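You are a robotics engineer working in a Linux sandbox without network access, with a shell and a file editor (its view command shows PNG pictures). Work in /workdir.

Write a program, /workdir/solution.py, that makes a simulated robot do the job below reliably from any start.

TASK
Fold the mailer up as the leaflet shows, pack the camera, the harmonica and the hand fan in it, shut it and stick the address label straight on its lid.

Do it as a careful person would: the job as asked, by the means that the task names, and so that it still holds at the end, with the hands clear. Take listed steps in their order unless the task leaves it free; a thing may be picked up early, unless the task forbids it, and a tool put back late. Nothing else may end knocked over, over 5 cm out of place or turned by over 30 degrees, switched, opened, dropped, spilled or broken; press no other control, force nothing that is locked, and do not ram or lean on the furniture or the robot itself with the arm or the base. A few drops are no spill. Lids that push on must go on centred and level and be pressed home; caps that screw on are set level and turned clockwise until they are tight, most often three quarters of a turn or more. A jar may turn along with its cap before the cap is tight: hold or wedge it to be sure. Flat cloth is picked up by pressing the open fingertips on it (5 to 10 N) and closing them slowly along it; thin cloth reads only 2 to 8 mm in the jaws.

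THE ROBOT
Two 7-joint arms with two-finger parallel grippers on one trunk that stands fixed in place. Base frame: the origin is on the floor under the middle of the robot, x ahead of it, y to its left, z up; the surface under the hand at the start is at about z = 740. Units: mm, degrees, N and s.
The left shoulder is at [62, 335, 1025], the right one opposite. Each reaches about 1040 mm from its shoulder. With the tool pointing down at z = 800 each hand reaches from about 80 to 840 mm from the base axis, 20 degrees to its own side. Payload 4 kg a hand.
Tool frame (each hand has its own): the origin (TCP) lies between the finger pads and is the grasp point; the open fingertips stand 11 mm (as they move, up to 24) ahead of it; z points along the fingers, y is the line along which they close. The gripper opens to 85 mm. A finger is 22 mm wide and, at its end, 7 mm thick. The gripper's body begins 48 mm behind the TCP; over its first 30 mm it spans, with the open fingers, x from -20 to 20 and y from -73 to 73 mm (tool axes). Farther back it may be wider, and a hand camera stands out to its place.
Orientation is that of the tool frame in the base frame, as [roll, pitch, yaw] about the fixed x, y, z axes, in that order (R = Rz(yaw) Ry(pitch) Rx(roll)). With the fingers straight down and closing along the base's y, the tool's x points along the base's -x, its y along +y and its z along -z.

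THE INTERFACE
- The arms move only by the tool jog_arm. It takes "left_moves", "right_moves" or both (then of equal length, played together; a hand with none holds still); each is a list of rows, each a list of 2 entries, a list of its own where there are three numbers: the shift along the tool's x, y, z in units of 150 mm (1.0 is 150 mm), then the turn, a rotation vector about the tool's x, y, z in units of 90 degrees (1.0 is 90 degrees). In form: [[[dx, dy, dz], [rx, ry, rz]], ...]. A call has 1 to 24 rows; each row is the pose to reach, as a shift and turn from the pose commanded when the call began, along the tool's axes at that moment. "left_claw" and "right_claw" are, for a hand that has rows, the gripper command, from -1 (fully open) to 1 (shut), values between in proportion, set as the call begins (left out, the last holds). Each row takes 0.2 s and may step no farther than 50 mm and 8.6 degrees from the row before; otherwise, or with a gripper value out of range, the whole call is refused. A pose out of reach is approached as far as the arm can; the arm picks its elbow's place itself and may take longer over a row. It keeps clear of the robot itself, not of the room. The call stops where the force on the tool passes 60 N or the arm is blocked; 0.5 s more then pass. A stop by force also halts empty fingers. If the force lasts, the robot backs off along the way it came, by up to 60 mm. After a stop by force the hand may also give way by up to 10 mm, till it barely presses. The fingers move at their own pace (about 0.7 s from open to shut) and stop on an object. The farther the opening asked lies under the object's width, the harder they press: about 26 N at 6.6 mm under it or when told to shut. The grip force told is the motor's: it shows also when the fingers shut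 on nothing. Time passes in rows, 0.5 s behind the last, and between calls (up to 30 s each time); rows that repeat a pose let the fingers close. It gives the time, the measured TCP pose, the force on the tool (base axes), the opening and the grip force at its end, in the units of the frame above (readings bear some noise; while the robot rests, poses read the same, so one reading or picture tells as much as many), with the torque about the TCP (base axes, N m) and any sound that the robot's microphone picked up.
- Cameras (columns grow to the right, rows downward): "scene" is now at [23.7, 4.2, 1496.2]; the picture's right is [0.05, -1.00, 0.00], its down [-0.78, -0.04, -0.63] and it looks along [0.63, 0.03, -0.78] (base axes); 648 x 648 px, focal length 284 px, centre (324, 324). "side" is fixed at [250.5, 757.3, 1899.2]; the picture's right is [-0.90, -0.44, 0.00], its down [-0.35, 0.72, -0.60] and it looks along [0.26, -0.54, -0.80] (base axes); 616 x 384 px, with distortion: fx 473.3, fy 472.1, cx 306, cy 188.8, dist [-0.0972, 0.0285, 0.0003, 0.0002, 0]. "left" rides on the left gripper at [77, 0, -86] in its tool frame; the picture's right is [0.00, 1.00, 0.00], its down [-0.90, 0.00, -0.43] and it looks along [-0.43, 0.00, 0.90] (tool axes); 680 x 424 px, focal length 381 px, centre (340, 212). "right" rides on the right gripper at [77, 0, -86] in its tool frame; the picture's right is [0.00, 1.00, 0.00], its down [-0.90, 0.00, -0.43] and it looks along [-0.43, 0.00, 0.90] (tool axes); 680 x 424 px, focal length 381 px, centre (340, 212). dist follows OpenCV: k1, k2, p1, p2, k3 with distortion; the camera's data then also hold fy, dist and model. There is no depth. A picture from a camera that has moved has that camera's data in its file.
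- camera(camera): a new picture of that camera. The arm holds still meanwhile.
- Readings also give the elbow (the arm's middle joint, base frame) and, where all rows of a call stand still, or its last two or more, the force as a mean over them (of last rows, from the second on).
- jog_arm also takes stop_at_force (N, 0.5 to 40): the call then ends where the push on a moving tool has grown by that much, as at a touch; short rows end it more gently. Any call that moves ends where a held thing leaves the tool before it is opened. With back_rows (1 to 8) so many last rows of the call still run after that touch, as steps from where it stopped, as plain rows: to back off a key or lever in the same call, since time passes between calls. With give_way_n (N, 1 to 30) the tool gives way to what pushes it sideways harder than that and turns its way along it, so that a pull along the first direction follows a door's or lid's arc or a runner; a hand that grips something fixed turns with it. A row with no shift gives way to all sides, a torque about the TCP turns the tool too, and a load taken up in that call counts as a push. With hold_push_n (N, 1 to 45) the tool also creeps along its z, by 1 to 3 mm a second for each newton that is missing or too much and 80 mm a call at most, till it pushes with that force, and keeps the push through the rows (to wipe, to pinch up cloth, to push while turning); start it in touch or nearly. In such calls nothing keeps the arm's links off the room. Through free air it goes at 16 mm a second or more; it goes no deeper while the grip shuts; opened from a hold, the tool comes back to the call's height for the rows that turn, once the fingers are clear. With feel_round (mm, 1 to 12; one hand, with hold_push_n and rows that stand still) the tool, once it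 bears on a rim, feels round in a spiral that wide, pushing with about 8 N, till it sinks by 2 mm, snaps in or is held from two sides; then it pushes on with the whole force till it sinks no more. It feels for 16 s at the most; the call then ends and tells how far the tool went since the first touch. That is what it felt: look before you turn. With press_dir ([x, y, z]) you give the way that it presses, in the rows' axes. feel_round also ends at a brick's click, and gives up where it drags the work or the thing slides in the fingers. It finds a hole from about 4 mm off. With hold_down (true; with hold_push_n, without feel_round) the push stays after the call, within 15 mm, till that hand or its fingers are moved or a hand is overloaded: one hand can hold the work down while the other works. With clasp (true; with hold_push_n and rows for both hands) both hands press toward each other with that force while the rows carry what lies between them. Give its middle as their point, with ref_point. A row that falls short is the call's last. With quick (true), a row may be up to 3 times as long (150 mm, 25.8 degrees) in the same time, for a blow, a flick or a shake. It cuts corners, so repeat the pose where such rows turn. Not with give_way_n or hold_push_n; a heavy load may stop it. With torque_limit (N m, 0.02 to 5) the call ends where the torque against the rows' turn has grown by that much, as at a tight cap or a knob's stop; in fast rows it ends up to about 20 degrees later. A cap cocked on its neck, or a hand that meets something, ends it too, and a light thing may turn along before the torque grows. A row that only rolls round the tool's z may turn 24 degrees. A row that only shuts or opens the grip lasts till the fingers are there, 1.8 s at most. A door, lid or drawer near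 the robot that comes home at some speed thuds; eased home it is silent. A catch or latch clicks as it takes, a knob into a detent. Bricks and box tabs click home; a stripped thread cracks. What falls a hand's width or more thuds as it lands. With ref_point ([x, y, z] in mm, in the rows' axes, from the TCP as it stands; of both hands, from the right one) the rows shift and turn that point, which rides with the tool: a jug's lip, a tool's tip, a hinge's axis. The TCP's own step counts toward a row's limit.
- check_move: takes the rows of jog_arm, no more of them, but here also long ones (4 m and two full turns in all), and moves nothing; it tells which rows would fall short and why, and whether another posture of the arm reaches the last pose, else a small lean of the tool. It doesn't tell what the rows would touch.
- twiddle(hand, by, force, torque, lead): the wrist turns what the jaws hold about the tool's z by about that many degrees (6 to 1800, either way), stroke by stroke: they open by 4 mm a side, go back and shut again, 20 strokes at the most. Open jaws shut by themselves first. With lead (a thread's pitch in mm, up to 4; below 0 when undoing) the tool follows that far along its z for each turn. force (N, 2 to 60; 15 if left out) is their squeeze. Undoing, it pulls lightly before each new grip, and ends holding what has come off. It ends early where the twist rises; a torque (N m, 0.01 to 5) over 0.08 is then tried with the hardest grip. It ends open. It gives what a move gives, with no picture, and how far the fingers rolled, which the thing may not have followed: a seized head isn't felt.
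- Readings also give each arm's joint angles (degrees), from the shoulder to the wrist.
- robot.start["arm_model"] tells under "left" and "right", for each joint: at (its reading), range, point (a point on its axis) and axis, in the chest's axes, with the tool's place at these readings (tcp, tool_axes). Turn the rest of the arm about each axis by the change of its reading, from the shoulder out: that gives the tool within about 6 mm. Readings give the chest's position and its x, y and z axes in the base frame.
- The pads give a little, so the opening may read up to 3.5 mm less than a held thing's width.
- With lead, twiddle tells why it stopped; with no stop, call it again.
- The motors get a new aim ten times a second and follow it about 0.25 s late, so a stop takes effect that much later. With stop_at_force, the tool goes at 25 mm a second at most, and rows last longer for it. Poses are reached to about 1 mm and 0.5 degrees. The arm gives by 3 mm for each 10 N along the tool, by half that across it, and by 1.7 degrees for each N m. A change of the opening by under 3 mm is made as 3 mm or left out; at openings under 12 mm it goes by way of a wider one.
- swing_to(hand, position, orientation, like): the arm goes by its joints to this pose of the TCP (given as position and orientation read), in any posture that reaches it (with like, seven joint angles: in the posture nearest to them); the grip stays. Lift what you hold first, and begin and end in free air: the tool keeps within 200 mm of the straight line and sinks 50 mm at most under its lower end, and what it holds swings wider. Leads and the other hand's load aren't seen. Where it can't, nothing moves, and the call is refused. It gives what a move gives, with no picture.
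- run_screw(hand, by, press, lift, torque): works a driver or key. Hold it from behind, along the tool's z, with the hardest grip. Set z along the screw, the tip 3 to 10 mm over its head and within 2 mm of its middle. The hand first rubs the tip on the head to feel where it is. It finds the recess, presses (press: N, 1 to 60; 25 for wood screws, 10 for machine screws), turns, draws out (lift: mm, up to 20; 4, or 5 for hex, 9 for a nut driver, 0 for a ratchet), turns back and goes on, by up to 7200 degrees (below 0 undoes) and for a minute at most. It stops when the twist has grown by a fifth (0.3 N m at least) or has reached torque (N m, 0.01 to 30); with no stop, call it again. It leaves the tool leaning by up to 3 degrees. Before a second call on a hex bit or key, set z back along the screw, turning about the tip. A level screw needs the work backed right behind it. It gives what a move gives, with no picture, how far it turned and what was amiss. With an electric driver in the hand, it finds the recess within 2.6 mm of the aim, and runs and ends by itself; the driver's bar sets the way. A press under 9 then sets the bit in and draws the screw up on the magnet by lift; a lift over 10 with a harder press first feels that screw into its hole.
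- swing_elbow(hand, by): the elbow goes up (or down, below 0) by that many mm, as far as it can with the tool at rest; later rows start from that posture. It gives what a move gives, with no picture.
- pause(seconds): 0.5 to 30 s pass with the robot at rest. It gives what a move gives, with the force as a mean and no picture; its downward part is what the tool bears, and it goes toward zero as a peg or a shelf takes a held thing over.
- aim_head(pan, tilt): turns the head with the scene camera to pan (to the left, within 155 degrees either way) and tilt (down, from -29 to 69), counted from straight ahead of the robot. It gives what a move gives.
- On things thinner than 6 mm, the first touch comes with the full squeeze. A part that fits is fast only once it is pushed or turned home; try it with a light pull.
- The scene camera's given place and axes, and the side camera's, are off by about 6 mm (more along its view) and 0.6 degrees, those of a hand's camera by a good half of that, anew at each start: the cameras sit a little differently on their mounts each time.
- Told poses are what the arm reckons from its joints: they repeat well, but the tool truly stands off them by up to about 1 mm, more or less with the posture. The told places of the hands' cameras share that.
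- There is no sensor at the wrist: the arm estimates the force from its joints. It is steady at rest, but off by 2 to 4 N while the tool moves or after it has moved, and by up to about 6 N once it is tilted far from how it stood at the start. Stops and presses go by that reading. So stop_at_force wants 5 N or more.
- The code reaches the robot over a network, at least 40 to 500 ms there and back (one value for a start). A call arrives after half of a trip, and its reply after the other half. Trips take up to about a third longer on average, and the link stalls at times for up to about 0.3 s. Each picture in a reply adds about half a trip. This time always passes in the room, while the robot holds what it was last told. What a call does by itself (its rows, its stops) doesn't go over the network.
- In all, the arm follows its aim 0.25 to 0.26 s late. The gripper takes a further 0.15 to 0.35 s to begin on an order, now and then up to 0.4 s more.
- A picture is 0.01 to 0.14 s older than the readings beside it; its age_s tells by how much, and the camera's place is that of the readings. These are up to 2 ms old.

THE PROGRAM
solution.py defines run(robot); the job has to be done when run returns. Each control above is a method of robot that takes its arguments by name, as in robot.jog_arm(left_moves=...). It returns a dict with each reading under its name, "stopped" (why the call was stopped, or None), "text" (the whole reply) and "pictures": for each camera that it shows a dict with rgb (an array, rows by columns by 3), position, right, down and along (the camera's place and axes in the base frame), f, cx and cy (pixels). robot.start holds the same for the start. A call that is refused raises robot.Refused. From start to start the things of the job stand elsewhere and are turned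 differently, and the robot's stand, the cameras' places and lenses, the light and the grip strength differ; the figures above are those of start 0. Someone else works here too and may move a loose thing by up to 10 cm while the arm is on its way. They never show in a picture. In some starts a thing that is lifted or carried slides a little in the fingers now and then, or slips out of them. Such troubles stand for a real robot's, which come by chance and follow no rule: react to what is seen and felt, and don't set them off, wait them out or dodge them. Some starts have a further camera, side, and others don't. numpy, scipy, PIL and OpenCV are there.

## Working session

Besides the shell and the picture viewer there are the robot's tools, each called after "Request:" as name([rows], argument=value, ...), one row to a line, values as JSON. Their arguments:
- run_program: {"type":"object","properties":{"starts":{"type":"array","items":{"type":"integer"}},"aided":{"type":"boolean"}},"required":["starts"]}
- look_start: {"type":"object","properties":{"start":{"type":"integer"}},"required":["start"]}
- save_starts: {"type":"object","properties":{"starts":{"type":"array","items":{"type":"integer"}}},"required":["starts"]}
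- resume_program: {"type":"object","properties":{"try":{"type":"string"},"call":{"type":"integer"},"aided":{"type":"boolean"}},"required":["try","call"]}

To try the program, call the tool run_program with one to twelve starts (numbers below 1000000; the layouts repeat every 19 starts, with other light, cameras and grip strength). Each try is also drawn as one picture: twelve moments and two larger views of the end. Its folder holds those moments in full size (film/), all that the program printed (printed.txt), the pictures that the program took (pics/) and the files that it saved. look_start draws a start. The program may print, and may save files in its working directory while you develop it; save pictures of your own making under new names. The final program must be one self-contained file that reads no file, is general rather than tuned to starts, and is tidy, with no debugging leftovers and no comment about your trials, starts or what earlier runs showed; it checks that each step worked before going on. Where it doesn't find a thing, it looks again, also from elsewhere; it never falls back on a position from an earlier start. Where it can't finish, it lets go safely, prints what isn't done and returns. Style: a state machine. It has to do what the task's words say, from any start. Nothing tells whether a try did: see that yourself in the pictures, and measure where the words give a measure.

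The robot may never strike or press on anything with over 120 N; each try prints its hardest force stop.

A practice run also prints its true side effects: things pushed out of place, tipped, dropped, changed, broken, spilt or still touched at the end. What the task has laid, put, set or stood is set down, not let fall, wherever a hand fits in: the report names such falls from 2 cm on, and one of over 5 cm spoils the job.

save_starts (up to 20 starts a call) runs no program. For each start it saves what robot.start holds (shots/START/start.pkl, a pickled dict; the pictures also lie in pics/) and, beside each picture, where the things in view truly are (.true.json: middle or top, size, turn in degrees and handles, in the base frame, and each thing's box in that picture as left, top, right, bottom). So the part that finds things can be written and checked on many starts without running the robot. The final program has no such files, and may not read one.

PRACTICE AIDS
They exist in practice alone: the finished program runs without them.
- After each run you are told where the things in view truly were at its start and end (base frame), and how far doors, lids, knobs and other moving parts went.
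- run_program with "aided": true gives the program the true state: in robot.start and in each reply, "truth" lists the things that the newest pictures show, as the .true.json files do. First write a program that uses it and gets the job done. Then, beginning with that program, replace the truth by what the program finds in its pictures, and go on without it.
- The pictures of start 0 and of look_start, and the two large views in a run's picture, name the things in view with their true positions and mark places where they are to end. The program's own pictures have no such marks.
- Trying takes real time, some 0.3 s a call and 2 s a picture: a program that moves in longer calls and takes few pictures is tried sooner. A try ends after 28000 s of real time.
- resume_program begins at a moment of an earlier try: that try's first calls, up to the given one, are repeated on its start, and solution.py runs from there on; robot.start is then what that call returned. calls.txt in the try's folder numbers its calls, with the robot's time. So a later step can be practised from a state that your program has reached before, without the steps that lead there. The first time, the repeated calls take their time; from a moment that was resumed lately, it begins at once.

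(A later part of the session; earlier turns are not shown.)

Request:
run_program(starts=[1001,1002,1003,1004,1005,1006,1007,1008,1009,1010], aided=false)

```text
start 1001: the program ran to its end; ended at 746 s after 404 calls; force stops 0; side effects: none; picture: runs/120_start1001/film.png
truly, at the start (base frame, mm): mailer middle [505.0, -29.0, 741.0], turned -90.0 degrees; camera middle [814.0, -415.0, 750.0], turned 115.0 degrees; mailer inside top [509.0, -29.0, 743.0], turned -90.0 degrees; harmonica middle [621.0, -341.0, 749.0], turned -19.0 degrees; hand fan middle [853.0, -231.0, 748.0], turned -142.0 degrees; address label middle [713.0, 365.0, 815.0], turned -94.0 degrees; mailer left wall top middle [506.0, 147.0, 741.0], turned to 0.0 degrees (shut 90.0, open 0.0); mailer left outer wall middle [506.0, 109.0, 741.0], turned to 0.0 degrees (shut 90.0, open 0.0); mailer left inner wall middle [507.0, 184.0, 741.0], turned to 0.0 degrees (shut 90.0, open 0.0); mailer left back ear middle [603.0, 99.0, 741.0], turned to 0.0 degrees (shut 90.0, open 0.0); mailer left front ear middle [409.0, 100.0, 741.0], turned to -0.0 degrees (shut 90.0, open 0.0); mailer right inner wall middle [504.0, -242.0, 741.0], turned to 0.0 degrees (shut 90.0, open 0.0); mailer right wall top middle [504.0, -205.0, 741.0], turned to 0.0 degrees (shut 90.0, open 0.0); mailer right outer wall middle [505.0, -167.0, 741.0], turned to 0.0 degrees (shut 90.0, open 0.0); mailer left lid wing middle [702.0, 87.0, 741.0], turned to 0.0 degrees (shut 90.0, open 0.0); mailer back wall middle [604.0, -30.0, 741.0], turned to -0.0 degrees (shut 90.0, open 0.0)
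truly, at the end (base frame, mm): mailer middle [475.0, 7.0, 741.0], turned -89.0 degrees; camera middle [477.0, 31.0, 753.0], turned -179.0 degrees; mailer inside top [479.0, 7.0, 743.0], turned -89.0 degrees; hand fan middle [467.0, 6.0, 771.0], turned -89.0 degrees; address label middle [474.0, 6.0, 810.0], turned -89.0 degrees; mailer left wall top middle [474.0, 107.0, 810.0], turned to 90.4 degrees (shut 90.0, open 0.0); mailer right wall top middle [477.0, -94.0, 811.0], turned to 89.2 degrees (shut 90.0, open 0.0); mailer left outer wall middle [474.0, 110.0, 776.0], turned to 89.6 degrees (shut 90.0, open 0.0); mailer left lid wing middle [475.0, 97.0, 782.0], turned to 94.6 degrees (shut 90.0, open 0.0); mailer right outer wall middle [477.0, -97.0, 776.0], turned to 89.6 degrees (shut 90.0, open 0.0); mailer right lid wing middle [478.0, -83.0, 782.0], turned to 94.3 degrees (shut 90.0, open 0.0); mailer right front ear middle [441.0, -94.0, 775.0], turned to 89.6 degrees (shut 90.0, open 0.0); mailer left front ear middle [438.0, 106.0, 775.0], turned to 89.6 degrees (shut 90.0, open 0.0); mailer left inner wall middle [474.0, 103.0, 776.0], turned to 89.0 degrees (shut 90.0, open 0.0); mailer right inner wall middle [477.0, -90.0, 777.0], turned to 90.2 degrees (shut 90.0, open 0.0); mailer left back ear middle [509.0, 107.0, 774.0], turned to 89.6 degrees (shut 90.0, open 0.0)
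truly, parts that move: mailer left wall top turns from 90 (shut) to 0 (open) degrees: 0 at the start, -1.1 to 98.5 on the way, 90.4 at the end; mailer left outer wall turns from 90 (shut) to 0 (open) degrees: 0 at the start, 0 to 90.4 on the way, 89.6 at the end; mailer left inner wall turns from 90 (shut) to 0 (open) degrees: 0 at the start, 0 to 108.8 on the way, 89 at the end; mailer left back ear turns from 90 (shut) to 0 (open) degrees: 0 at the start, -2.3 to 90 on the way, 89.6 at the end; mailer left front ear turns from 90 (shut) to 0 (open) degrees: -0 at the start, -78.6 to 169 on the way, 89.6 at the end; mailer right inner wall turns from 90 (shut) to 0 (open) degrees: 0 at the start, -0.1 to 100.9 on the way, 90.2 at the end; mailer right wall top turns from 90 (shut) to 0 (open) degrees: 0 at the start, -0.2 to 98.3 on the way, 89.2 at the end; mailer right outer wall turns from 90 (shut) to 0 (open) degrees: 0 at the start, 0 to 90.4 on the way, 89.6 at the end

start 1002: the program ran to its end; ended at 754 s after 400 calls; force stops 0; side effects: none; picture: runs/120_start1002/film.png
truly, at the start (base frame, mm): mailer middle [568.0, 44.0, 741.0], turned -80.0 degrees; camera middle [524.0, -340.0, 750.0], turned 52.0 degrees; mailer inside top [572.0, 45.0, 743.0], turned -80.0 degrees; harmonica middle [686.0, -276.0, 749.0], turned -158.0 degrees; hand fan middle [658.0, -452.0, 748.0], turned -44.0 degrees; address label middle [453.0, 379.0, 815.0], turned -106.0 degrees; mailer left front ear middle [450.0, 154.0, 741.0], turned to -0.0 degrees (shut 90.0, open 0.0); mailer front wall middle [471.0, 27.0, 741.0], turned to 0.0 degrees (shut 90.0, open 0.0); mailer left outer wall middle [544.0, 180.0, 741.0], turned to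 0.0 degrees (shut 90.0, open 0.0); mailer left wall top middle [537.0, 217.0, 741.0], turned to 0.0 degrees (shut 90.0, open 0.0); mailer left inner wall middle [531.0, 254.0, 741.0], turned to 0.0 degrees (shut 90.0, open 0.0); mailer right inner wall middle [605.0, -166.0, 741.0], turned to 0.0 degrees (shut 90.0, open 0.0); label feeder middle [489.0, 368.0, 777.0], turned -106.0 degrees; mailer right wall top middle [598.0, -129.0, 741.0], turned to 0.0 degrees (shut 90.0, open 0.0); mailer left back ear middle [641.0, 188.0, 741.0], turned to 0.0 degrees (shut 90.0, open 0.0); mailer right front ear middle [495.0, -100.0, 741.0], turned to -0.0 degrees (shut 90.0, open 0.0)
truly, at the end (base frame, mm): mailer middle [465.0, 10.0, 741.0], turned -89.0 degrees; camera middle [466.0, 35.0, 753.0], turned -178.0 degrees; mailer inside top [469.0, 10.0, 743.0], turned -89.0 degrees; harmonica middle [472.0, -25.0, 752.0], turned 2.0 degrees; hand fan middle [455.0, 11.0, 771.0], turned -89.0 degrees; address label middle [463.0, 10.0, 810.0], turned -89.0 degrees; mailer right wall top middle [467.0, -90.0, 811.0], turned to 89.0 degrees (shut 90.0, open 0.0); mailer left wall top middle [463.0, 110.0, 811.0], turned to 89.4 degrees (shut 90.0, open 0.0); mailer right outer wall middle [467.0, -93.0, 776.0], turned to 89.6 degrees (shut 90.0, open 0.0); mailer left outer wall middle [463.0, 114.0, 776.0], turned to 89.6 degrees (shut 90.0, open 0.0); mailer right lid wing middle [468.0, -80.0, 782.0], turned to 94.0 degrees (shut 90.0, open 0.0); mailer left lid wing middle [464.0, 100.0, 782.0], turned to 94.1 degrees (shut 90.0, open 0.0); mailer right front ear middle [432.0, -91.0, 775.0], turned to 89.6 degrees (shut 90.0, open 0.0); label feeder middle [489.0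, 368.0, 777.0], turned -106.0 degrees; mailer left front ear middle [427.0, 109.0, 775.0], turned to 89.6 degrees (shut 90.0, open 0.0); mailer right inner wall middle [467.0, -86.0, 777.0], turned to 90.4 degrees (shut 90.0, open 0.0)
truly, parts that move: mailer left front ear turns from 90 (shut) to 0 (open) degrees: -0 at the start, -78.7 to 170.5 on the way, 89.6 at the end; mailer front wall turns from 90 (shut) to 0 (open) degrees: 0 at the start, 0 to 161.4 on the way, 89.4 at the end; mailer left outer wall turns from 90 (shut) to 0 (open) degrees: 0 at the start, 0 to 90.4 on the way, 89.6 at the end; mailer left wall top turns from 90 (shut) to 0 (open) degrees: 0 at the start, -1.2 to 98.7 on the way, 89.4 at the end; mailer left inner wall turns from 90 (shut) to 0 (open) degrees: 0 at the start, 0 to 107.2 on the way, 90 at the end; mailer right inner wall turns from 90 (shut) to 0 (open) degrees: 0 at the start, 0 to 109.9 on the way, 90.4 at the end; mailer right wall top turns from 90 (shut) to 0 (open) degrees: 0 at the start, 0 to 99.4 on the way, 89 at the end; mailer left back ear turns from 90 (shut) to 0 (open) degrees: 0 at the start, -2.7 to 90 on the way, 89.6 at the end

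start 1003: the program ran to its end; ended at 766 s after 411 calls; force stops 0; side effects: none; picture: runs/120_start1003/film.png
truly, at the start (base frame, mm): mailer middle [511.0, -111.0, 741.0], turned -75.0 degrees; camera middle [534.0, -526.0, 750.0], turned 28.0 degrees; mailer inside top [515.0, -110.0, 743.0], turned -75.0 degrees; harmonica middle [771.0, -255.0, 749.0], turned -160.0 degrees; hand fan middle [818.0, -376.0, 748.0], turned -127.0 degrees; address label middle [555.0, 316.0, 815.0], turned -71.0 degrees; mailer right inner wall middle [565.0, -317.0, 741.0], turned to 0.0 degrees (shut 90.0, open 0.0); mailer right wall top middle [555.0, -281.0, 741.0], turned to 0.0 degrees (shut 90.0, open 0.0); mailer right front ear middle [449.0, -260.0, 741.0], turned to -0.0 degrees (shut 90.0, open 0.0); mailer right outer wall middle [546.0, -244.0, 741.0], turned to 0.0 degrees (shut 90.0, open 0.0); mailer left wall top middle [466.0, 60.0, 741.0], turned to 0.0 degrees (shut 90.0, open 0.0); mailer left inner wall middle [457.0, 96.0, 741.0], turned to 0.0 degrees (shut 90.0, open 0.0); mailer left outer wall middle [476.0, 23.0, 741.0], turned to 0.0 degrees (shut 90.0, open 0.0); mailer left front ear middle [384.0, -11.0, 741.0], turned to -0.0 degrees (shut 90.0, open 0.0); mailer left back ear middle [572.0, 39.0, 741.0], turned to 0.0 degrees (shut 90.0, open 0.0); mailer right back ear middle [637.0, -211.0, 741.0], turned to 0.0 degrees (shut 90.0, open 0.0)
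truly, at the end (base frame, mm): mailer middle [463.0, 8.0, 741.0], turned -90.0 degrees; camera middle [464.0, 34.0, 753.0], turned 180.0 degrees; mailer inside top [467.0, 8.0, 743.0], turned -90.0 degrees; harmonica middle [467.0, -28.0, 752.0], turned 0.0 degrees; hand fan middle [454.0, 6.0, 771.0], turned -92.0 degrees; address label middle [461.0, 9.0, 810.0], turned -90.0 degrees; mailer right wall top middle [462.0, -92.0, 811.0], turned to 90.1 degrees (shut 90.0, open 0.0); mailer left wall top middle [464.0, 109.0, 811.0], turned to 88.2 degrees (shut 90.0, open 0.0); mailer right outer wall middle [462.0, -95.0, 776.0], turned to 89.6 degrees (shut 90.0, open 0.0); mailer right lid wing middle [463.0, -82.0, 782.0], turned to 93.4 degrees (shut 90.0, open 0.0); mailer left outer wall middle [464.0, 112.0, 776.0], turned to 89.6 degrees (shut 90.0, open 0.0); mailer left lid wing middle [465.0, 99.0, 782.0], turned to 93.0 degrees (shut 90.0, open 0.0); mailer right front ear middle [427.0, -91.0, 775.0], turned to 89.6 degrees (shut 90.0, open 0.0); mailer left front ear middle [428.0, 109.0, 775.0], turned to 89.6 degrees (shut 90.0, open 0.0); mailer right inner wall middle [462.0, -88.0, 776.0], turned to 89.3 degrees (shut 90.0, open 0.0); mailer left inner wall middle [464.0, 105.0, 777.0], turned to 91.2 degrees (shut 90.0, open 0.0)
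truly, parts that move: mailer right inner wall turns from 90 (shut) to 0 (open) degrees: 0 at the start, 0 to 103 on the way, 89.3 at the end; mailer right wall top turns from 90 (shut) to 0 (open) degrees: 0 at the start, 0 to 98.8 on the way, 90.1 at the end; mailer right front ear turns from 90 (shut) to 0 (open) degrees: -0 at the start, -77.3 to 172 on the way, 89.6 at the end; mailer right outer wall turns from 90 (shut) to 0 (open) degrees: 0 at the start, 0 to 90.4 on the way, 89.6 at the end; mailer left wall top turns from 90 (shut) to 0 (open) degrees: 0 at the start, -1.2 to 98.9 on the way, 88.2 at the end; mailer left inner wall turns from 90 (shut) to 0 (open) degrees: 0 at the start, 0 to 105.5 on the way, 91.2 at the end; mailer left outer wall turns from 90 (shut) to 0 (open) degrees: 0 at the start, 0 to 90.4 on the way, 89.6 at the end; mailer left front ear turns from 90 (shut) to 0 (open) degrees: -0 at the start, -77.3 to 165.2 on the way, 89.6 at the end

start 1004: the program ran to its end; ended at 740 s after 397 calls; force stops 0; side effects: none; picture: runs/120_start1004/film.png
truly, at the start (base frame, mm): mailer middle [558.0, -21.0, 741.0], turned -81.0 degrees; camera middle [472.0, -376.0, 750.0], turned -57.0 degrees; mailer inside top [561.0, -21.0, 743.0], turned -81.0 degrees; harmonica middle [590.0, -376.0, 749.0], turned 67.0 degrees; hand fan middle [703.0, -282.0, 748.0], turned 92.0 degrees; address label middle [529.0, 433.0, 815.0], turned -70.0 degrees; mailer left front ear middle [442.0, 91.0, 741.0], turned to -0.0 degrees (shut 90.0, open 0.0); mailer left outer wall middle [537.0, 115.0, 741.0], turned to 0.0 degrees (shut 90.0, open 0.0); mailer left wall top middle [531.0, 153.0, 741.0], turned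 to 0.0 degrees (shut 90.0, open 0.0); mailer right front ear middle [481.0, -163.0, 741.0], turned to -0.0 degrees (shut 90.0, open 0.0); mailer left inner wall middle [525.0, 189.0, 741.0], turned to 0.0 degrees (shut 90.0, open 0.0); mailer right inner wall middle [590.0, -232.0, 741.0], turned to 0.0 degrees (shut 90.0, open 0.0); mailer front wall middle [460.0, -36.0, 741.0], turned to 0.0 degrees (shut 90.0, open 0.0); mailer right wall top middle [584.0, -195.0, 741.0], turned to 0.0 degrees (shut 90.0, open 0.0); mailer right outer wall middle [578.0, -158.0, 741.0], turned to 0.0 degrees (shut 90.0, open 0.0); mailer left back ear middle [634.0, 121.0, 741.0], turned to 0.0 degrees (shut 90.0, open 0.0)
truly, at the end (base frame, mm): mailer middle [459.0, 10.0, 741.0], turned -90.0 degrees; camera middle [460.0, 35.0, 753.0], turned 0.0 degrees; mailer inside top [463.0, 10.0, 743.0], turned -90.0 degrees; harmonica middle [460.0, -26.0, 752.0], turned 180.0 degrees; hand fan middle [447.0, 13.0, 771.0], turned 90.0 degrees; address label middle [463.0, 9.0, 810.0], turned -91.0 degrees; mailer right wall top middle [458.0, -91.0, 810.0], turned to 91.3 degrees (shut 90.0, open 0.0); mailer left wall top middle [459.0, 110.0, 810.0], turned to 91.1 degrees (shut 90.0, open 0.0); mailer right outer wall middle [458.0, -94.0, 776.0], turned to 89.6 degrees (shut 90.0, open 0.0); mailer right lid wing middle [459.0, -81.0, 782.0], turned to 93.8 degrees (shut 90.0, open 0.0); mailer left outer wall middle [459.0, 113.0, 776.0], turned to 89.6 degrees (shut 90.0, open 0.0); mailer left lid wing middle [460.0, 100.0, 782.0], turned to 93.8 degrees (shut 90.0, open 0.0); mailer left front ear middle [424.0, 110.0, 775.0], turned to 89.6 degrees (shut 90.0, open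 0.0); mailer right front ear middle [423.0, -90.0, 775.0], turned to 89.6 degrees (shut 90.0, open 0.0); mailer right inner wall middle [458.0, -87.0, 776.0], turned to 88.1 degrees (shut 90.0, open 0.0); mailer left inner wall middle [459.0, 106.0, 776.0], turned to 88.3 degrees (shut 90.0, open 0.0)
truly, parts that move: mailer left front ear turns from 90 (shut) to 0 (open) degrees: -0 at the start, -77.9 to 168.1 on the way, 89.6 at the end; mailer left outer wall turns from 90 (shut) to 0 (open) degrees: 0 at the start, 0 to 90.4 on the way, 89.6 at the end; mailer left wall top turns from 90 (shut) to 0 (open) degrees: 0 at the start, -1.2 to 98.6 on the way, 91.1 at the end; mailer right front ear turns from 90 (shut) to 0 (open) degrees: -0 at the start, -77.9 to 170.2 on the way, 89.6 at the end; mailer left inner wall turns from 90 (shut) to 0 (open) degrees: 0 at the start, 0 to 105.2 on the way, 88.3 at the end; mailer right inner wall turns from 90 (shut) to 0 (open) degrees: 0 at the start, 0 to 101.7 on the way, 88.1 at the end; mailer front wall turns from 90 (shut) to 0 (open) degrees: 0 at the start, 0 to 161.2 on the way, 89.4 at the end; mailer right wall top turns from 90 (shut) to 0 (open) degrees: 0 at the start, 0 to 98.4 on the way, 91.3 at the end

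start 1005: the program ran to its end; ended at 901 s after 406 calls; force stops 0; side effects: none; picture: runs/120_start1005/film.png
truly, at the start (base frame, mm): mailer middle [553.0, 98.0, 741.0], turned -121.0 degrees; camera middle [383.0, -189.0, 750.0], turned 70.0 degrees; mailer inside top [557.0, 96.0, 743.0], turned -121.0 degrees; harmonica middle [440.0, -339.0, 749.0], turned 68.0 degrees; hand fan middle [601.0, -383.0, 748.0], turned -161.0 degrees; address label middle [618.0, 420.0, 815.0], turned -71.0 degrees; mailer front wall middle [469.0, 148.0, 741.0], turned to 0.0 degrees (shut 90.0, open 0.0); mailer right front ear middle [404.0, 37.0, 741.0], turned to -0.0 degrees (shut 90.0, open 0.0); mailer left front ear middle [536.0, 258.0, 741.0], turned to -0.0 degrees (shut 90.0, open 0.0); mailer right outer wall middle [483.0, -21.0, 741.0], turned to 0.0 degrees (shut 90.0, open 0.0); mailer right inner wall middle [444.0, -85.0, 741.0], turned to 0.0 degrees (shut 90.0, open 0.0); mailer right wall top middle [463.0, -53.0, 741.0], turned to 0.0 degrees (shut 90.0, open 0.0); mailer left outer wall middle [624.0, 216.0, 741.0], turned to 0.0 degrees (shut 90.0, open 0.0); mailer right back ear middle [571.0, -62.0, 741.0], turned to 0.0 degrees (shut 90.0, open 0.0); mailer back wall middle [638.0, 47.0, 741.0], turned to -0.0 degrees (shut 90.0, open 0.0); mailer left wall top middle [643.0, 249.0, 741.0], turned to 0.0 degrees (shut 90.0, open 0.0)
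truly, at the end (base frame, mm): mailer middle [462.0, 9.0, 741.0], turned -91.0 degrees; camera middle [466.0, 34.0, 753.0], turned 179.0 degrees; mailer inside top [466.0, 9.0, 743.0], turned -91.0 degrees; harmonica middle [463.0, -26.0, 752.0], turned 178.0 degrees; hand fan middle [453.0, 9.0, 771.0], turned -91.0 degrees; address label middle [465.0, 8.0, 810.0], turned -92.0 degrees; mailer right wall top middle [460.0, -91.0, 811.0], turned to 90.2 degrees (shut 90.0, open 0.0); mailer left wall top middle [464.0, 109.0, 811.0], turned to 89.8 degrees (shut 90.0, open 0.0); mailer right outer wall middle [460.0, -95.0, 776.0], turned to 89.6 degrees (shut 90.0, open 0.0); mailer right lid wing middle [461.0, -81.0, 782.0], turned to 94.6 degrees (shut 90.0, open 0.0); mailer left outer wall middle [464.0, 112.0, 776.0], turned to 89.6 degrees (shut 90.0, open 0.0); mailer left lid wing middle [465.0, 99.0, 782.0], turned to 93.5 degrees (shut 90.0, open 0.0); mailer left front ear middle [429.0, 110.0, 775.0], turned to 89.6 degrees (shut 90.0, open 0.0); mailer right front ear middle [424.0, -90.0, 775.0], turned to 89.6 degrees (shut 90.0, open 0.0); mailer right inner wall middle [460.0, -87.0, 776.0], turned to 89.2 degrees (shut 90.0, open 0.0); mailer left inner wall middle [464.0, 105.0, 777.0], turned to 89.6 degrees (shut 90.0, open 0.0)
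truly, parts that move: mailer front wall turns from 90 (shut) to 0 (open) degrees: 0 at the start, 0 to 161.4 on the way, 89.4 at the end; mailer right front ear turns from 90 (shut) to 0 (open) degrees: -0 at the start, -78.8 to 166.6 on the way, 89.6 at the end; mailer left front ear turns from 90 (shut) to 0 (open) degrees: -0 at the start, -78.8 to 171.2 on the way, 89.6 at the end; mailer right outer wall turns from 90 (shut) to 0 (open) degrees: 0 at the start, 0 to 90.4 on the way, 89.6 at the end; mailer right inner wall turns from 90 (shut) to 0 (open) degrees: 0 at the start, -0.2 to 106.2 on the way, 89.2 at the end; mailer right wall top turns from 90 (shut) to 0 (open) degrees: 0 at the start, -0.2 to 99.3 on the way, 90.2 at the end; mailer left outer wall turns from 90 (shut) to 0 (open) degrees: 0 at the start, 0 to 90.4 on the way, 89.6 at the end; mailer right back ear turns from 90 (shut) to 0 (open) degrees: 0 at the start, -2.5 to 90 on the way, 89.6 at the end

start 1006: the program ran to its end; ended at 801 s after 399 calls; force stops 0; side effects: none; picture: runs/120_start1006/film.png
truly, at the start (base frame, mm): mailer middle [478.0, 45.0, 741.0], turned -92.0 degrees; camera middle [452.0, -350.0, 750.0], turned 123.0 degrees; mailer inside top [482.0, 45.0, 743.0], turned -92.0 degrees; harmonica middle [566.0, -276.0, 749.0], turned -61.0 degrees; hand fan middle [787.0, -295.0, 748.0], turned 117.0 degrees; address label middle [469.0, 398.0, 815.0], turned -85.0 degrees; mailer right inner wall middle [470.0, -168.0, 741.0], turned to 0.0 degrees (shut 90.0, open 0.0); mailer right wall top middle [471.0, -131.0, 741.0], turned to 0.0 degrees (shut 90.0, open 0.0); mailer right outer wall middle [473.0, -93.0, 741.0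], turned to 0.0 degrees (shut 90.0, open 0.0); mailer right back ear middle [570.0, -88.0, 741.0], turned to 0.0 degrees (shut 90.0, open 0.0); mailer right front ear middle [376.0, -80.0, 741.0], turned to -0.0 degrees (shut 90.0, open 0.0); mailer front wall middle [380.0, 49.0, 741.0], turned to 0.0 degrees (shut 90.0, open 0.0); mailer left outer wall middle [484.0, 183.0, 741.0], turned to 0.0 degrees (shut 90.0, open 0.0); mailer left front ear middle [386.0, 177.0, 741.0], turned to -0.0 degrees (shut 90.0, open 0.0); mailer right lid wing middle [670.0, -81.0, 741.0], turned to 0.0 degrees (shut 90.0, open 0.0); mailer left wall top middle [485.0, 220.0, 741.0], turned to 0.0 degrees (shut 90.0, open 0.0)
truly, at the end (base frame, mm): mailer middle [473.0, 11.0, 741.0], turned -91.0 degrees; camera middle [473.0, 37.0, 753.0], turned 179.0 degrees; mailer inside top [477.0, 11.0, 743.0], turned -91.0 degrees; harmonica middle [471.0, -24.0, 752.0], turned -1.0 degrees; hand fan middle [462.0, 14.0, 771.0], turned 89.0 degrees; address label middle [476.0, 11.0, 810.0], turned -90.0 degrees; mailer right wall top middle [471.0, -89.0, 811.0], turned to 88.7 degrees (shut 90.0, open 0.0); mailer left wall top middle [474.0, 111.0, 811.0], turned to 88.6 degrees (shut 90.0, open 0.0); mailer right outer wall middle [471.0, -93.0, 776.0], turned to 89.6 degrees (shut 90.0, open 0.0); mailer right lid wing middle [473.0, -79.0, 782.0], turned to 95.3 degrees (shut 90.0, open 0.0); mailer left outer wall middle [474.0, 115.0, 776.0], turned to 89.6 degrees (shut 90.0, open 0.0); mailer left lid wing middle [475.0, 101.0, 782.0], turned to 93.5 degrees (shut 90.0, open 0.0); mailer right front ear middle [436.0, -89.0, 775.0], turned to 89.6 degrees (shut 90.0, open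 0.0); mailer left front ear middle [438.0, 112.0, 775.0], turned to 89.6 degrees (shut 90.0, open 0.0); mailer right inner wall middle [471.0, -85.0, 777.0], turned to 90.7 degrees (shut 90.0, open 0.0); mailer left inner wall middle [474.0, 107.0, 777.0], turned to 90.8 degrees (shut 90.0, open 0.0)
truly, parts that move: mailer right inner wall turns from 90 (shut) to 0 (open) degrees: 0 at the start, 0 to 106.9 on the way, 90.7 at the end; mailer right wall top turns from 90 (shut) to 0 (open) degrees: 0 at the start, 0 to 99.1 on the way, 88.7 at the end; mailer right outer wall turns from 90 (shut) to 0 (open) degrees: 0 at the start, 0 to 90.4 on the way, 89.6 at the end; mailer right back ear turns from 90 (shut) to 0 (open) degrees: 0 at the start, -2.9 to 90 on the way, 89.6 at the end; mailer right front ear turns from 90 (shut) to 0 (open) degrees: -0 at the start, -77.9 to 168.8 on the way, 89.6 at the end; mailer front wall turns from 90 (shut) to 0 (open) degrees: 0 at the start, 0 to 161.2 on the way, 89.4 at the end; mailer left outer wall turns from 90 (shut) to 0 (open) degrees: 0 at the start, 0 to 90.4 on the way, 89.6 at the end; mailer left front ear turns from 90 (shut) to 0 (open) degrees: -0 at the start, -77.9 to 168.1 on the way, 89.6 at the end

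start 1007: the program ran to its end; ended at 804 s after 396 calls; force stops 0; side effects: none; picture: runs/120_start1007/film.png
truly, at the start (base frame, mm): mailer middle [420.0, -34.0, 741.0], turned -83.0 degrees; camera middle [588.0, -354.0, 750.0], turned -36.0 degrees; mailer inside top [424.0, -34.0, 743.0], turned -83.0 degrees; harmonica middle [422.0, -371.0, 749.0], turned 90.0 degrees; hand fan middle [750.0, -205.0, 748.0], turned -110.0 degrees; address label middle [480.0, 370.0, 815.0], turned -102.0 degrees; mailer left back ear middle [500.0, 106.0, 741.0], turned to 0.0 degrees (shut 90.0, open 0.0); mailer left lid wing middle [600.0, 108.0, 741.0], turned to 0.0 degrees (shut 90.0, open 0.0); mailer left wall top middle [398.0, 140.0, 741.0], turned to 0.0 degrees (shut 90.0, open 0.0); mailer left outer wall middle [403.0, 103.0, 741.0], turned to 0.0 degrees (shut 90.0, open 0.0); mailer left inner wall middle [393.0, 177.0, 741.0], turned to 0.0 degrees (shut 90.0, open 0.0); mailer right inner wall middle [447.0, -246.0, 741.0], turned to 0.0 degrees (shut 90.0, open 0.0); mailer back wall middle [518.0, -22.0, 741.0], turned to -0.0 degrees (shut 90.0, open 0.0); mailer right wall top middle [443.0, -209.0, 741.0], turned to 0.0 degrees (shut 90.0, open 0.0); label feeder middle [517.0, 362.0, 777.0], turned -102.0 degrees; mailer lid middle [614.0, -9.0, 741.0], turned to -0.0 degrees (shut 90.0, open 0.0)
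truly, at the end (base frame, mm): mailer middle [465.0, 10.0, 741.0], turned -91.0 degrees; camera middle [467.0, 36.0, 753.0], turned -1.0 degrees; mailer inside top [469.0, 10.0, 743.0], turned -91.0 degrees; harmonica middle [466.0, -24.0, 752.0], turned 179.0 degrees; hand fan middle [453.0, 10.0, 771.0], turned -88.0 degrees; address label middle [469.0, 9.0, 810.0], turned -91.0 degrees; mailer left wall top middle [466.0, 110.0, 811.0], turned to 89.3 degrees (shut 90.0, open 0.0); mailer right wall top middle [463.0, -90.0, 810.0], turned to 91.5 degrees (shut 90.0, open 0.0); mailer right outer wall middle [463.0, -93.0, 776.0], turned to 89.6 degrees (shut 90.0, open 0.0); mailer left outer wall middle [466.0, 114.0, 776.0], turned to 89.6 degrees (shut 90.0, open 0.0); mailer left lid wing middle [467.0, 100.0, 782.0], turned to 93.6 degrees (shut 90.0, open 0.0); mailer right lid wing middle [464.0, -80.0, 782.0], turned to 95.2 degrees (shut 90.0, open 0.0); mailer left front ear middle [431.0, 111.0, 775.0], turned to 89.6 degrees (shut 90.0, open 0.0); mailer right front ear middle [427.0, -89.0, 775.0], turned to 89.6 degrees (shut 90.0, open 0.0); mailer left inner wall middle [466.0, 106.0, 777.0], turned to 90.1 degrees (shut 90.0, open 0.0); mailer right inner wall middle [463.0, -86.0, 776.0], turned to 87.9 degrees (shut 90.0, open 0.0)
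truly, parts that move: mailer left back ear turns from 90 (shut) to 0 (open) degrees: 0 at the start, -2.5 to 90 on the way, 89.6 at the end; mailer left lid wing turns from 90 (shut) to 0 (open) degrees: 0 at the start, 0 to 166.4 on the way, 93.6 at the end; mailer left wall top turns from 90 (shut) to 0 (open) degrees: 0 at the start, -1.1 to 98.6 on the way, 89.3 at the end; mailer left outer wall turns from 90 (shut) to 0 (open) degrees: 0 at the start, 0 to 90.4 on the way, 89.6 at the end; mailer left inner wall turns from 90 (shut) to 0 (open) degrees: 0 at the start, 0 to 108.2 on the way, 90.1 at the end; mailer right inner wall turns from 90 (shut) to 0 (open) degrees: 0 at the start, 0 to 106.3 on the way, 87.9 at the end; mailer back wall turns from 90 (shut) to 0 (open) degrees: -0 at the start, -0 to 91.1 on the way, 90.6 at the end; mailer right wall top turns from 90 (shut) to 0 (open) degrees: 0 at the start, 0 to 98.5 on the way, 91.5 at the end

start 1008: the program ran to its end; ended at 847 s after 398 calls; force stops 0; side effects: none; picture: runs/120_start1008/film.png
truly, at the start (base frame, mm): mailer middle [404.0, -94.0, 741.0], turned -72.0 degrees; camera middle [464.0, -458.0, 750.0], turned 7.0 degrees; mailer inside top [408.0, -93.0, 743.0], turned -72.0 degrees; harmonica middle [351.0, -401.0, 749.0], turned -138.0 degrees; hand fan middle [656.0, -388.0, 748.0], turned -165.0 degrees; address label middle [597.0, 216.0, 815.0], turned -79.0 degrees; mailer right inner wall middle [469.0, -297.0, 741.0], turned to 0.0 degrees (shut 90.0, open 0.0); mailer right wall top middle [458.0, -262.0, 741.0], turned to 0.0 degrees (shut 90.0, open 0.0); mailer right outer wall middle [446.0, -226.0, 741.0], turned to 0.0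 degrees (shut 90.0, open 0.0); mailer right front ear middle [351.0, -246.0, 741.0], turned to -0.0 degrees (shut 90.0, open 0.0); mailer left lid wing middle [555.0, 78.0, 741.0], turned to 0.0 degrees (shut 90.0, open 0.0); mailer left back ear middle [458.0, 58.0, 741.0], turned to 0.0 degrees (shut 90.0, open 0.0); mailer right back ear middle [536.0, -187.0, 741.0], turned to 0.0 degrees (shut 90.0, open 0.0); mailer lid middle [591.0, -35.0, 741.0], turned to -0.0 degrees (shut 90.0, open 0.0); label feeder middle [634.0, 224.0, 777.0], turned -79.0 degrees; mailer back wall middle [498.0, -64.0, 741.0], turned to -0.0 degrees (shut 90.0, open 0.0)
truly, at the end (base frame, mm): mailer middle [458.0, 11.0, 741.0], turned -91.0 degrees; camera middle [461.0, 35.0, 753.0], turned 179.0 degrees; mailer inside top [462.0, 11.0, 743.0], turned -91.0 degrees; harmonica middle [460.0, -26.0, 752.0], turned 0.0 degrees; hand fan middle [449.0, 12.0, 771.0], turned -91.0 degrees; address label middle [456.0, 12.0, 810.0], turned -91.0 degrees; mailer left wall top middle [460.0, 111.0, 810.0], turned to 90.9 degrees (shut 90.0, open 0.0); mailer right wall top middle [457.0, -89.0, 811.0], turned to 88.5 degrees (shut 90.0, open 0.0); mailer left outer wall middle [460.0, 115.0, 776.0], turned to 89.6 degrees (shut 90.0, open 0.0); mailer right outer wall middle [457.0, -92.0, 776.0], turned to 89.6 degrees (shut 90.0, open 0.0); mailer right lid wing middle [458.0, -79.0, 782.0], turned to 93.5 degrees (shut 90.0, open 0.0); mailer left lid wing middle [460.0, 101.0, 782.0], turned to 95.6 degrees (shut 90.0, open 0.0); mailer left front ear middle [424.0, 112.0, 775.0], turned to 89.6 degrees (shut 90.0, open 0.0); mailer right front ear middle [421.0, -88.0, 775.0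], turned to 89.6 degrees (shut 90.0, open 0.0); mailer right inner wall middle [457.0, -85.0, 777.0], turned to 90.9 degrees (shut 90.0, open 0.0); mailer left inner wall middle [459.0, 108.0, 776.0], turned to 88.5 degrees (shut 90.0, open 0.0)
truly, parts that move: mailer right inner wall turns from 90 (shut) to 0 (open) degrees: 0 at the start, 0 to 104.7 on the way, 90.9 at the end; mailer right wall top turns from 90 (shut) to 0 (open) degrees: 0 at the start, 0 to 98.6 on the way, 88.5 at the end; mailer right outer wall turns from 90 (shut) to 0 (open) degrees: 0 at the start, 0 to 90.4 on the way, 89.6 at the end; mailer right front ear turns from 90 (shut) to 0 (open) degrees: -0 at the start, -78.8 to 168.5 on the way, 89.6 at the end; mailer left lid wing turns from 90 (shut) to 0 (open) degrees: 0 at the start, 0 to 170.3 on the way, 95.6 at the end; mailer left back ear turns from 90 (shut) to 0 (open) degrees: 0 at the start, -2.7 to 90 on the way, 89.6 at the end; mailer right back ear turns from 90 (shut) to 0 (open) degrees: 0 at the start, -2.7 to 90 on the way, 89.6 at the end; mailer lid turns from 90 (shut) to 0 (open) degrees: -0 at the start, -17.3 to 91.5 on the way, 91.5 at the end

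start 1009: the program ran to its end; ended at 759 s after 398 calls; force stops 0; side effects: none; picture: runs/120_start1009/film.png
truly, at the start (base frame, mm): mailer middle [373.0, -15.0, 741.0], turned -89.0 degrees; camera middle [422.0, -415.0, 750.0], turned -77.0 degrees; mailer inside top [377.0, -15.0, 743.0], turned -89.0 degrees; harmonica middle [704.0, -291.0, 749.0], turned 48.0 degrees; hand fan middle [559.0, -345.0, 748.0], turned -129.0 degrees; address label middle [595.0, 304.0, 815.0], turned -86.0 degrees; mailer right inner wall middle [377.0, -228.0, 741.0], turned to 0.0 degrees (shut 90.0, open 0.0); mailer left lid wing middle [566.0, 107.0, 741.0], turned to 0.0 degrees (shut 90.0, open 0.0); mailer lid middle [568.0, -11.0, 741.0], turned to -0.0 degrees (shut 90.0, open 0.0); mailer left back ear middle [467.0, 116.0, 741.0], turned to 0.0 degrees (shut 90.0, open 0.0); mailer back wall middle [471.0, -13.0, 741.0], turned to -0.0 degrees (shut 90.0, open 0.0); mailer right wall top middle [376.0, -191.0, 741.0], turned to 0.0 degrees (shut 90.0, open 0.0); mailer tuck flap middle [661.0, -9.0, 741.0], turned to -0.0 degrees (shut 90.0, open 0.0); mailer right back ear middle [473.0, -142.0, 741.0], turned to 0.0 degrees (shut 90.0, open 0.0); mailer right outer wall middle [376.0, -153.0, 741.0], turned to 0.0 degrees (shut 90.0, open 0.0); mailer left outer wall middle [370.0, 123.0, 741.0], turned to 0.0 degrees (shut 90.0, open 0.0)
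truly, at the end (base frame, mm): mailer middle [467.0, 9.0, 741.0], turned -91.0 degrees; camera middle [468.0, 36.0, 753.0], turned 0.0 degrees; mailer inside top [471.0, 9.0, 743.0], turned -91.0 degrees; harmonica middle [468.0, -26.0, 752.0], turned 180.0 degrees; hand fan middle [455.0, 8.0, 771.0], turned -87.0 degrees; address label middle [465.0, 10.0, 810.0], turned -91.0 degrees; mailer right wall top middle [466.0, -91.0, 811.0], turned to 89.8 degrees (shut 90.0, open 0.0); mailer left wall top middle [468.0, 109.0, 811.0], turned to 88.9 degrees (shut 90.0, open 0.0); mailer right outer wall middle [466.0, -94.0, 776.0], turned to 89.6 degrees (shut 90.0, open 0.0); mailer right lid wing middle [467.0, -81.0, 782.0], turned to 93.9 degrees (shut 90.0, open 0.0); mailer right front ear middle [430.0, -91.0, 775.0], turned to 89.6 degrees (shut 90.0, open 0.0); mailer left outer wall middle [468.0, 113.0, 776.0], turned to 89.6 degrees (shut 90.0, open 0.0); mailer left lid wing middle [469.0, 100.0, 782.0], turned to 93.2 degrees (shut 90.0, open 0.0); mailer right inner wall middle [466.0, -87.0, 777.0], turned to 89.6 degrees (shut 90.0, open 0.0); mailer left front ear middle [432.0, 110.0, 775.0], turned to 89.6 degrees (shut 90.0, open 0.0); mailer left inner wall middle [468.0, 106.0, 777.0], turned to 90.5 degrees (shut 90.0, open 0.0)
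truly, parts that move: mailer right inner wall turns from 90 (shut) to 0 (open) degrees: 0 at the start, -0.2 to 107.4 on the way, 89.6 at the end; mailer left lid wing turns from 90 (shut) to 0 (open) degrees: 0 at the start, 0 to 167.5 on the way, 93.2 at the end; mailer lid turns from 90 (shut) to 0 (open) degrees: -0 at the start, -16.8 to 91.5 on the way, 91.5 at the end; mailer left back ear turns from 90 (shut) to 0 (open) degrees: 0 at the start, -2.5 to 90 on the way, 89.6 at the end; mailer back wall turns from 90 (shut) to 0 (open) degrees: -0 at the start, -0 to 91.1 on the way, 90.6 at the end; mailer right wall top turns from 90 (shut) to 0 (open) degrees: 0 at the start, -0.2 to 99.2 on the way, 89.8 at the end; mailer tuck flap turns from 90 (shut) to 0 (open) degrees: -0 at the start, -0.6 to 112.1 on the way, 88.1 at the end; mailer right back ear turns from 90 (shut) to 0 (open) degrees: 0 at the start, -2.5 to 90 on the way, 89.6 at the end

start 1010: the program ran to its end; ended at 822 s after 411 calls; force stops 0; side effects: none; picture: runs/120_start1010/film.png
truly, at the start (base frame, mm): mailer middle [524.0, -70.0, 741.0], turned -113.0 degrees; camera middle [361.0, -322.0, 750.0], turned 7.0 degrees; mailer inside top [528.0, -72.0, 743.0], turned -113.0 degrees; harmonica middle [659.0, -388.0, 749.0], turned 107.0 degrees; hand fan middle [545.0, -408.0, 748.0], turned -126.0 degrees; address label middle [560.0, 243.0, 815.0], turned -72.0 degrees; mailer left outer wall middle [579.0, 56.0, 741.0], turned to 0.0 degrees (shut 90.0, open 0.0); mailer left front ear middle [486.0, 86.0, 741.0], turned to -0.0 degrees (shut 90.0, open 0.0); mailer left wall top middle [594.0, 91.0, 741.0], turned to 0.0 degrees (shut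 90.0, open 0.0); mailer left inner wall middle [609.0, 125.0, 741.0], turned to 0.0 degrees (shut 90.0, open 0.0); label feeder middle [596.0, 255.0, 777.0], turned -72.0 degrees; mailer left back ear middle [664.0, 9.0, 741.0], turned to 0.0 degrees (shut 90.0, open 0.0); mailer front wall middle [434.0, -32.0, 741.0], turned to 0.0 degrees (shut 90.0, open 0.0); mailer right inner wall middle [440.0, -266.0, 741.0], turned to 0.0 degrees (shut 90.0, open 0.0); mailer right wall top middle [454.0, -232.0, 741.0], turned to 0.0 degrees (shut 90.0, open 0.0); mailer right back ear middle [562.0, -227.0, 741.0], turned to 0.0 degrees (shut 90.0, open 0.0)
truly, at the end (base frame, mm): mailer middle [458.0, 9.0, 741.0], turned -90.0 degrees; camera middle [460.0, 35.0, 753.0], turned -180.0 degrees; mailer inside top [462.0, 9.0, 743.0], turned -90.0 degrees; harmonica middle [461.0, -26.0, 752.0], turned 180.0 degrees; hand fan middle [450.0, 8.0, 771.0], turned -90.0 degrees; address label middle [456.0, 8.0, 810.0], turned -87.0 degrees; mailer left wall top middle [458.0, 109.0, 810.0], turned to 91.3 degrees (shut 90.0, open 0.0); mailer right wall top middle [458.0, -92.0, 811.0], turned to 90.2 degrees (shut 90.0, open 0.0); mailer left outer wall middle [458.0, 112.0, 776.0], turned to 89.6 degrees (shut 90.0, open 0.0); mailer left lid wing middle [459.0, 99.0, 782.0], turned to 94.6 degrees (shut 90.0, open 0.0); mailer right outer wall middle [458.0, -95.0, 776.0], turned to 89.6 degrees (shut 90.0, open 0.0); mailer right lid wing middle [459.0, -82.0, 782.0], turned to 93.5 degrees (shut 90.0, open 0.0); mailer left front ear middle [422.0, 109.0, 775.0], turned to 89.6 degrees (shut 90.0, open 0.0); mailer right front ear middle [422.0, -91.0, 775.0], turned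 to 89.6 degrees (shut 90.0, open 0.0); mailer left inner wall middle [458.0, 105.0, 776.0], turned to 88.1 degrees (shut 90.0, open 0.0); mailer right inner wall middle [458.0, -88.0, 776.0], turned to 89.2 degrees (shut 90.0, open 0.0)
truly, parts that move: mailer left outer wall turns from 90 (shut) to 0 (open) degrees: 0 at the start, 0 to 90.4 on the way, 89.6 at the end; mailer left front ear turns from 90 (shut) to 0 (open) degrees: -0 at the start, -78.9 to 169.8 on the way, 89.6 at the end; mailer left wall top turns from 90 (shut) to 0 (open) degrees: 0 at the start, -1.3 to 99 on the way, 91.3 at the end; mailer left inner wall turns from 90 (shut) to 0 (open) degrees: 0 at the start, 0 to 106.8 on the way, 88.1 at the end; mailer left back ear turns from 90 (shut) to 0 (open) degrees: 0 at the start, -2.2 to 90 on the way, 89.6 at the end; mailer front wall turns from 90 (shut) to 0 (open) degrees: 0 at the start, 0 to 161.5 on the way, 89.4 at the end; mailer right inner wall turns from 90 (shut) to 0 (open) degrees: 0 at the start, -0.2 to 100.7 on the way, 89.2 at the end; mailer right wall top turns from 90 (shut) to 0 (open) degrees: 0 at the start, -0.2 to 99.2 on the way, 90.2 at the end
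```

```bash
cd /workdir; for d in runs/120_*; do echo "$d printed:[$(cat $d/printed.txt | tr '\n' ' ')] swings: $(grep swing_to $d/calls.txt | awk '{print $1}' | tr '\n' ' ') pics: $(ls $d/pics/*.png | wc -l)"; done; ls runs/120_start1001 runs/120_start1001/film; ls runs/120_start1001/pics | tail -8; cat dev/ends.py; head -3 runs/120_start1001/calls.txt
```

```text
runs/120_start1001 printed:[] swings:  pics: 97
runs/120_start1002 printed:[] swings: 2  pics: 94
runs/120_start1003 printed:[] swings: 2  pics: 99
runs/120_start1004 printed:[] swings:  pics: 93
runs/120_start1005 printed:[] swings:  pics: 96
runs/120_start1006 printed:[] swings: 94  pics: 93
runs/120_start1007 printed:[] swings: 2  pics: 93
runs/120_start1008 printed:[] swings: 2  pics: 93
runs/120_start1009 printed:[] swings: 2  pics: 93
runs/120_start1010 printed:[] swings: 2  pics: 97
runs/120_start1001:
calls.txt
film
film.png
pics
printed.txt
solution.py

runs/120_start1001/film:
00_0s.png
01_45s.png
02_96s.png
03_154s.png
04_218s.png
05_314s.png
06_424s.png
07_475s.png
08_554s.png
09_639s.png
10_706s.png
11_746s.png
438_right.json
438_right.png
439_scene.json
439_scene.png
440_left.json
440_left.png
441_right.json
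441_right.png
"""python3 dev/ends.py RUN : the end views of each try"""
import sys,glob,cv2,numpy as np
ims=[]
for d in sorted(d for r in sys.argv[1:] for d in glob.glob(f'/workdir/runs/{r}_*')):
    f=sorted(glob.glob(d+'/pics/*_scene.png'),key=lambda f:int(f.split('/')[-1].split('_')[0]))[-1]; a=cv2.imread(f)
    g=sorted(glob.glob(d+'/pics/*_right.png'),key=lambda f:int(f.split('/')[-1].split('_')[0]))[-1]; b=cv2.imread(g)
    a=cv2.resize(a[150:470,60:590],(331,200)); b=cv2.resize(b[40:300,190:490],(231,200))
    im=np.hstack([a,b]); cv2.putText(im,d.split('/')[-1],(4,16),0,.55,(0,255,255),2); ims.append(im)
while len(ims)%2: ims.append(ims[0]*0)
cv2.imwrite('/workdir/v/a.png',np.vstack([np.hstack(ims[i:i+2]) for i in range(0,len(ims),2)]))
1 2.0 s jog_arm
2 4.8 s jog_arm
3 4.8 s camera
```

View /workdir/runs/120_start1001/film.png

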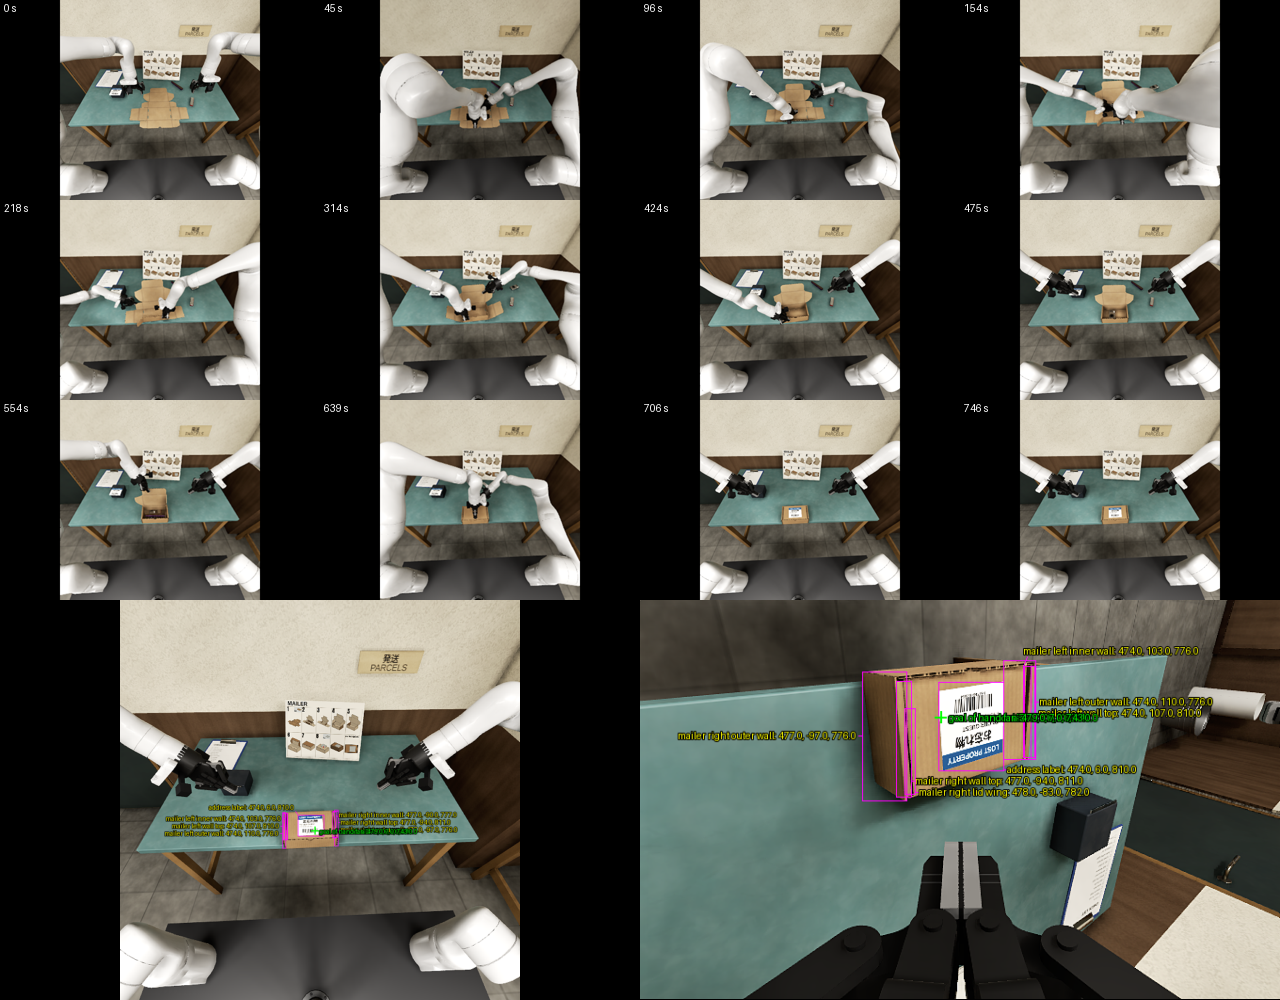

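```bash
cd /workdir; cat > dev/check.py <<'EOF'
"""python3 dev/check.py RUN : packed box (right camera after the last item) and the finished lid of each try"""
import sys,glob,cv2,numpy as np
ims=[]
for d in sorted(d for r in sys.argv[1:] for d in glob.glob(f'/workdir/runs/{r}_*')):
    R=sorted(glob.glob(d+'/pics/*_right.png'),key=lambda f:int(f.split('/')[-1].split('_')[0]))
    L=sorted(glob.glob(d+'/pics/*_left.png'),key=lambda f:int(f.split('/')[-1].split('_')[0]))
    cut=lambda f:cv2.resize(cv2.imread(f)[30:270,210:470],(238,220))
    a=np.clip((cut(R[-9])/255.)**0.6*255,0,255).astype(np.uint8)
    im=np.hstack([a,cut(R[-1]),cut(L[-1])]); cv2.putText(im,d.split('start')[-1],(4,16),0,.55,(0,255,255),2); ims.append(im)
while len(ims)%2: ims.append(ims[0]*0)
cv2.imwrite('/workdir/v/a.png',np.vstack([np.hstack(ims[i:i+2]) for i in range(0,len(ims),2)]))
EOF
python3 dev/check.py 120
```

```text
(no output)
```

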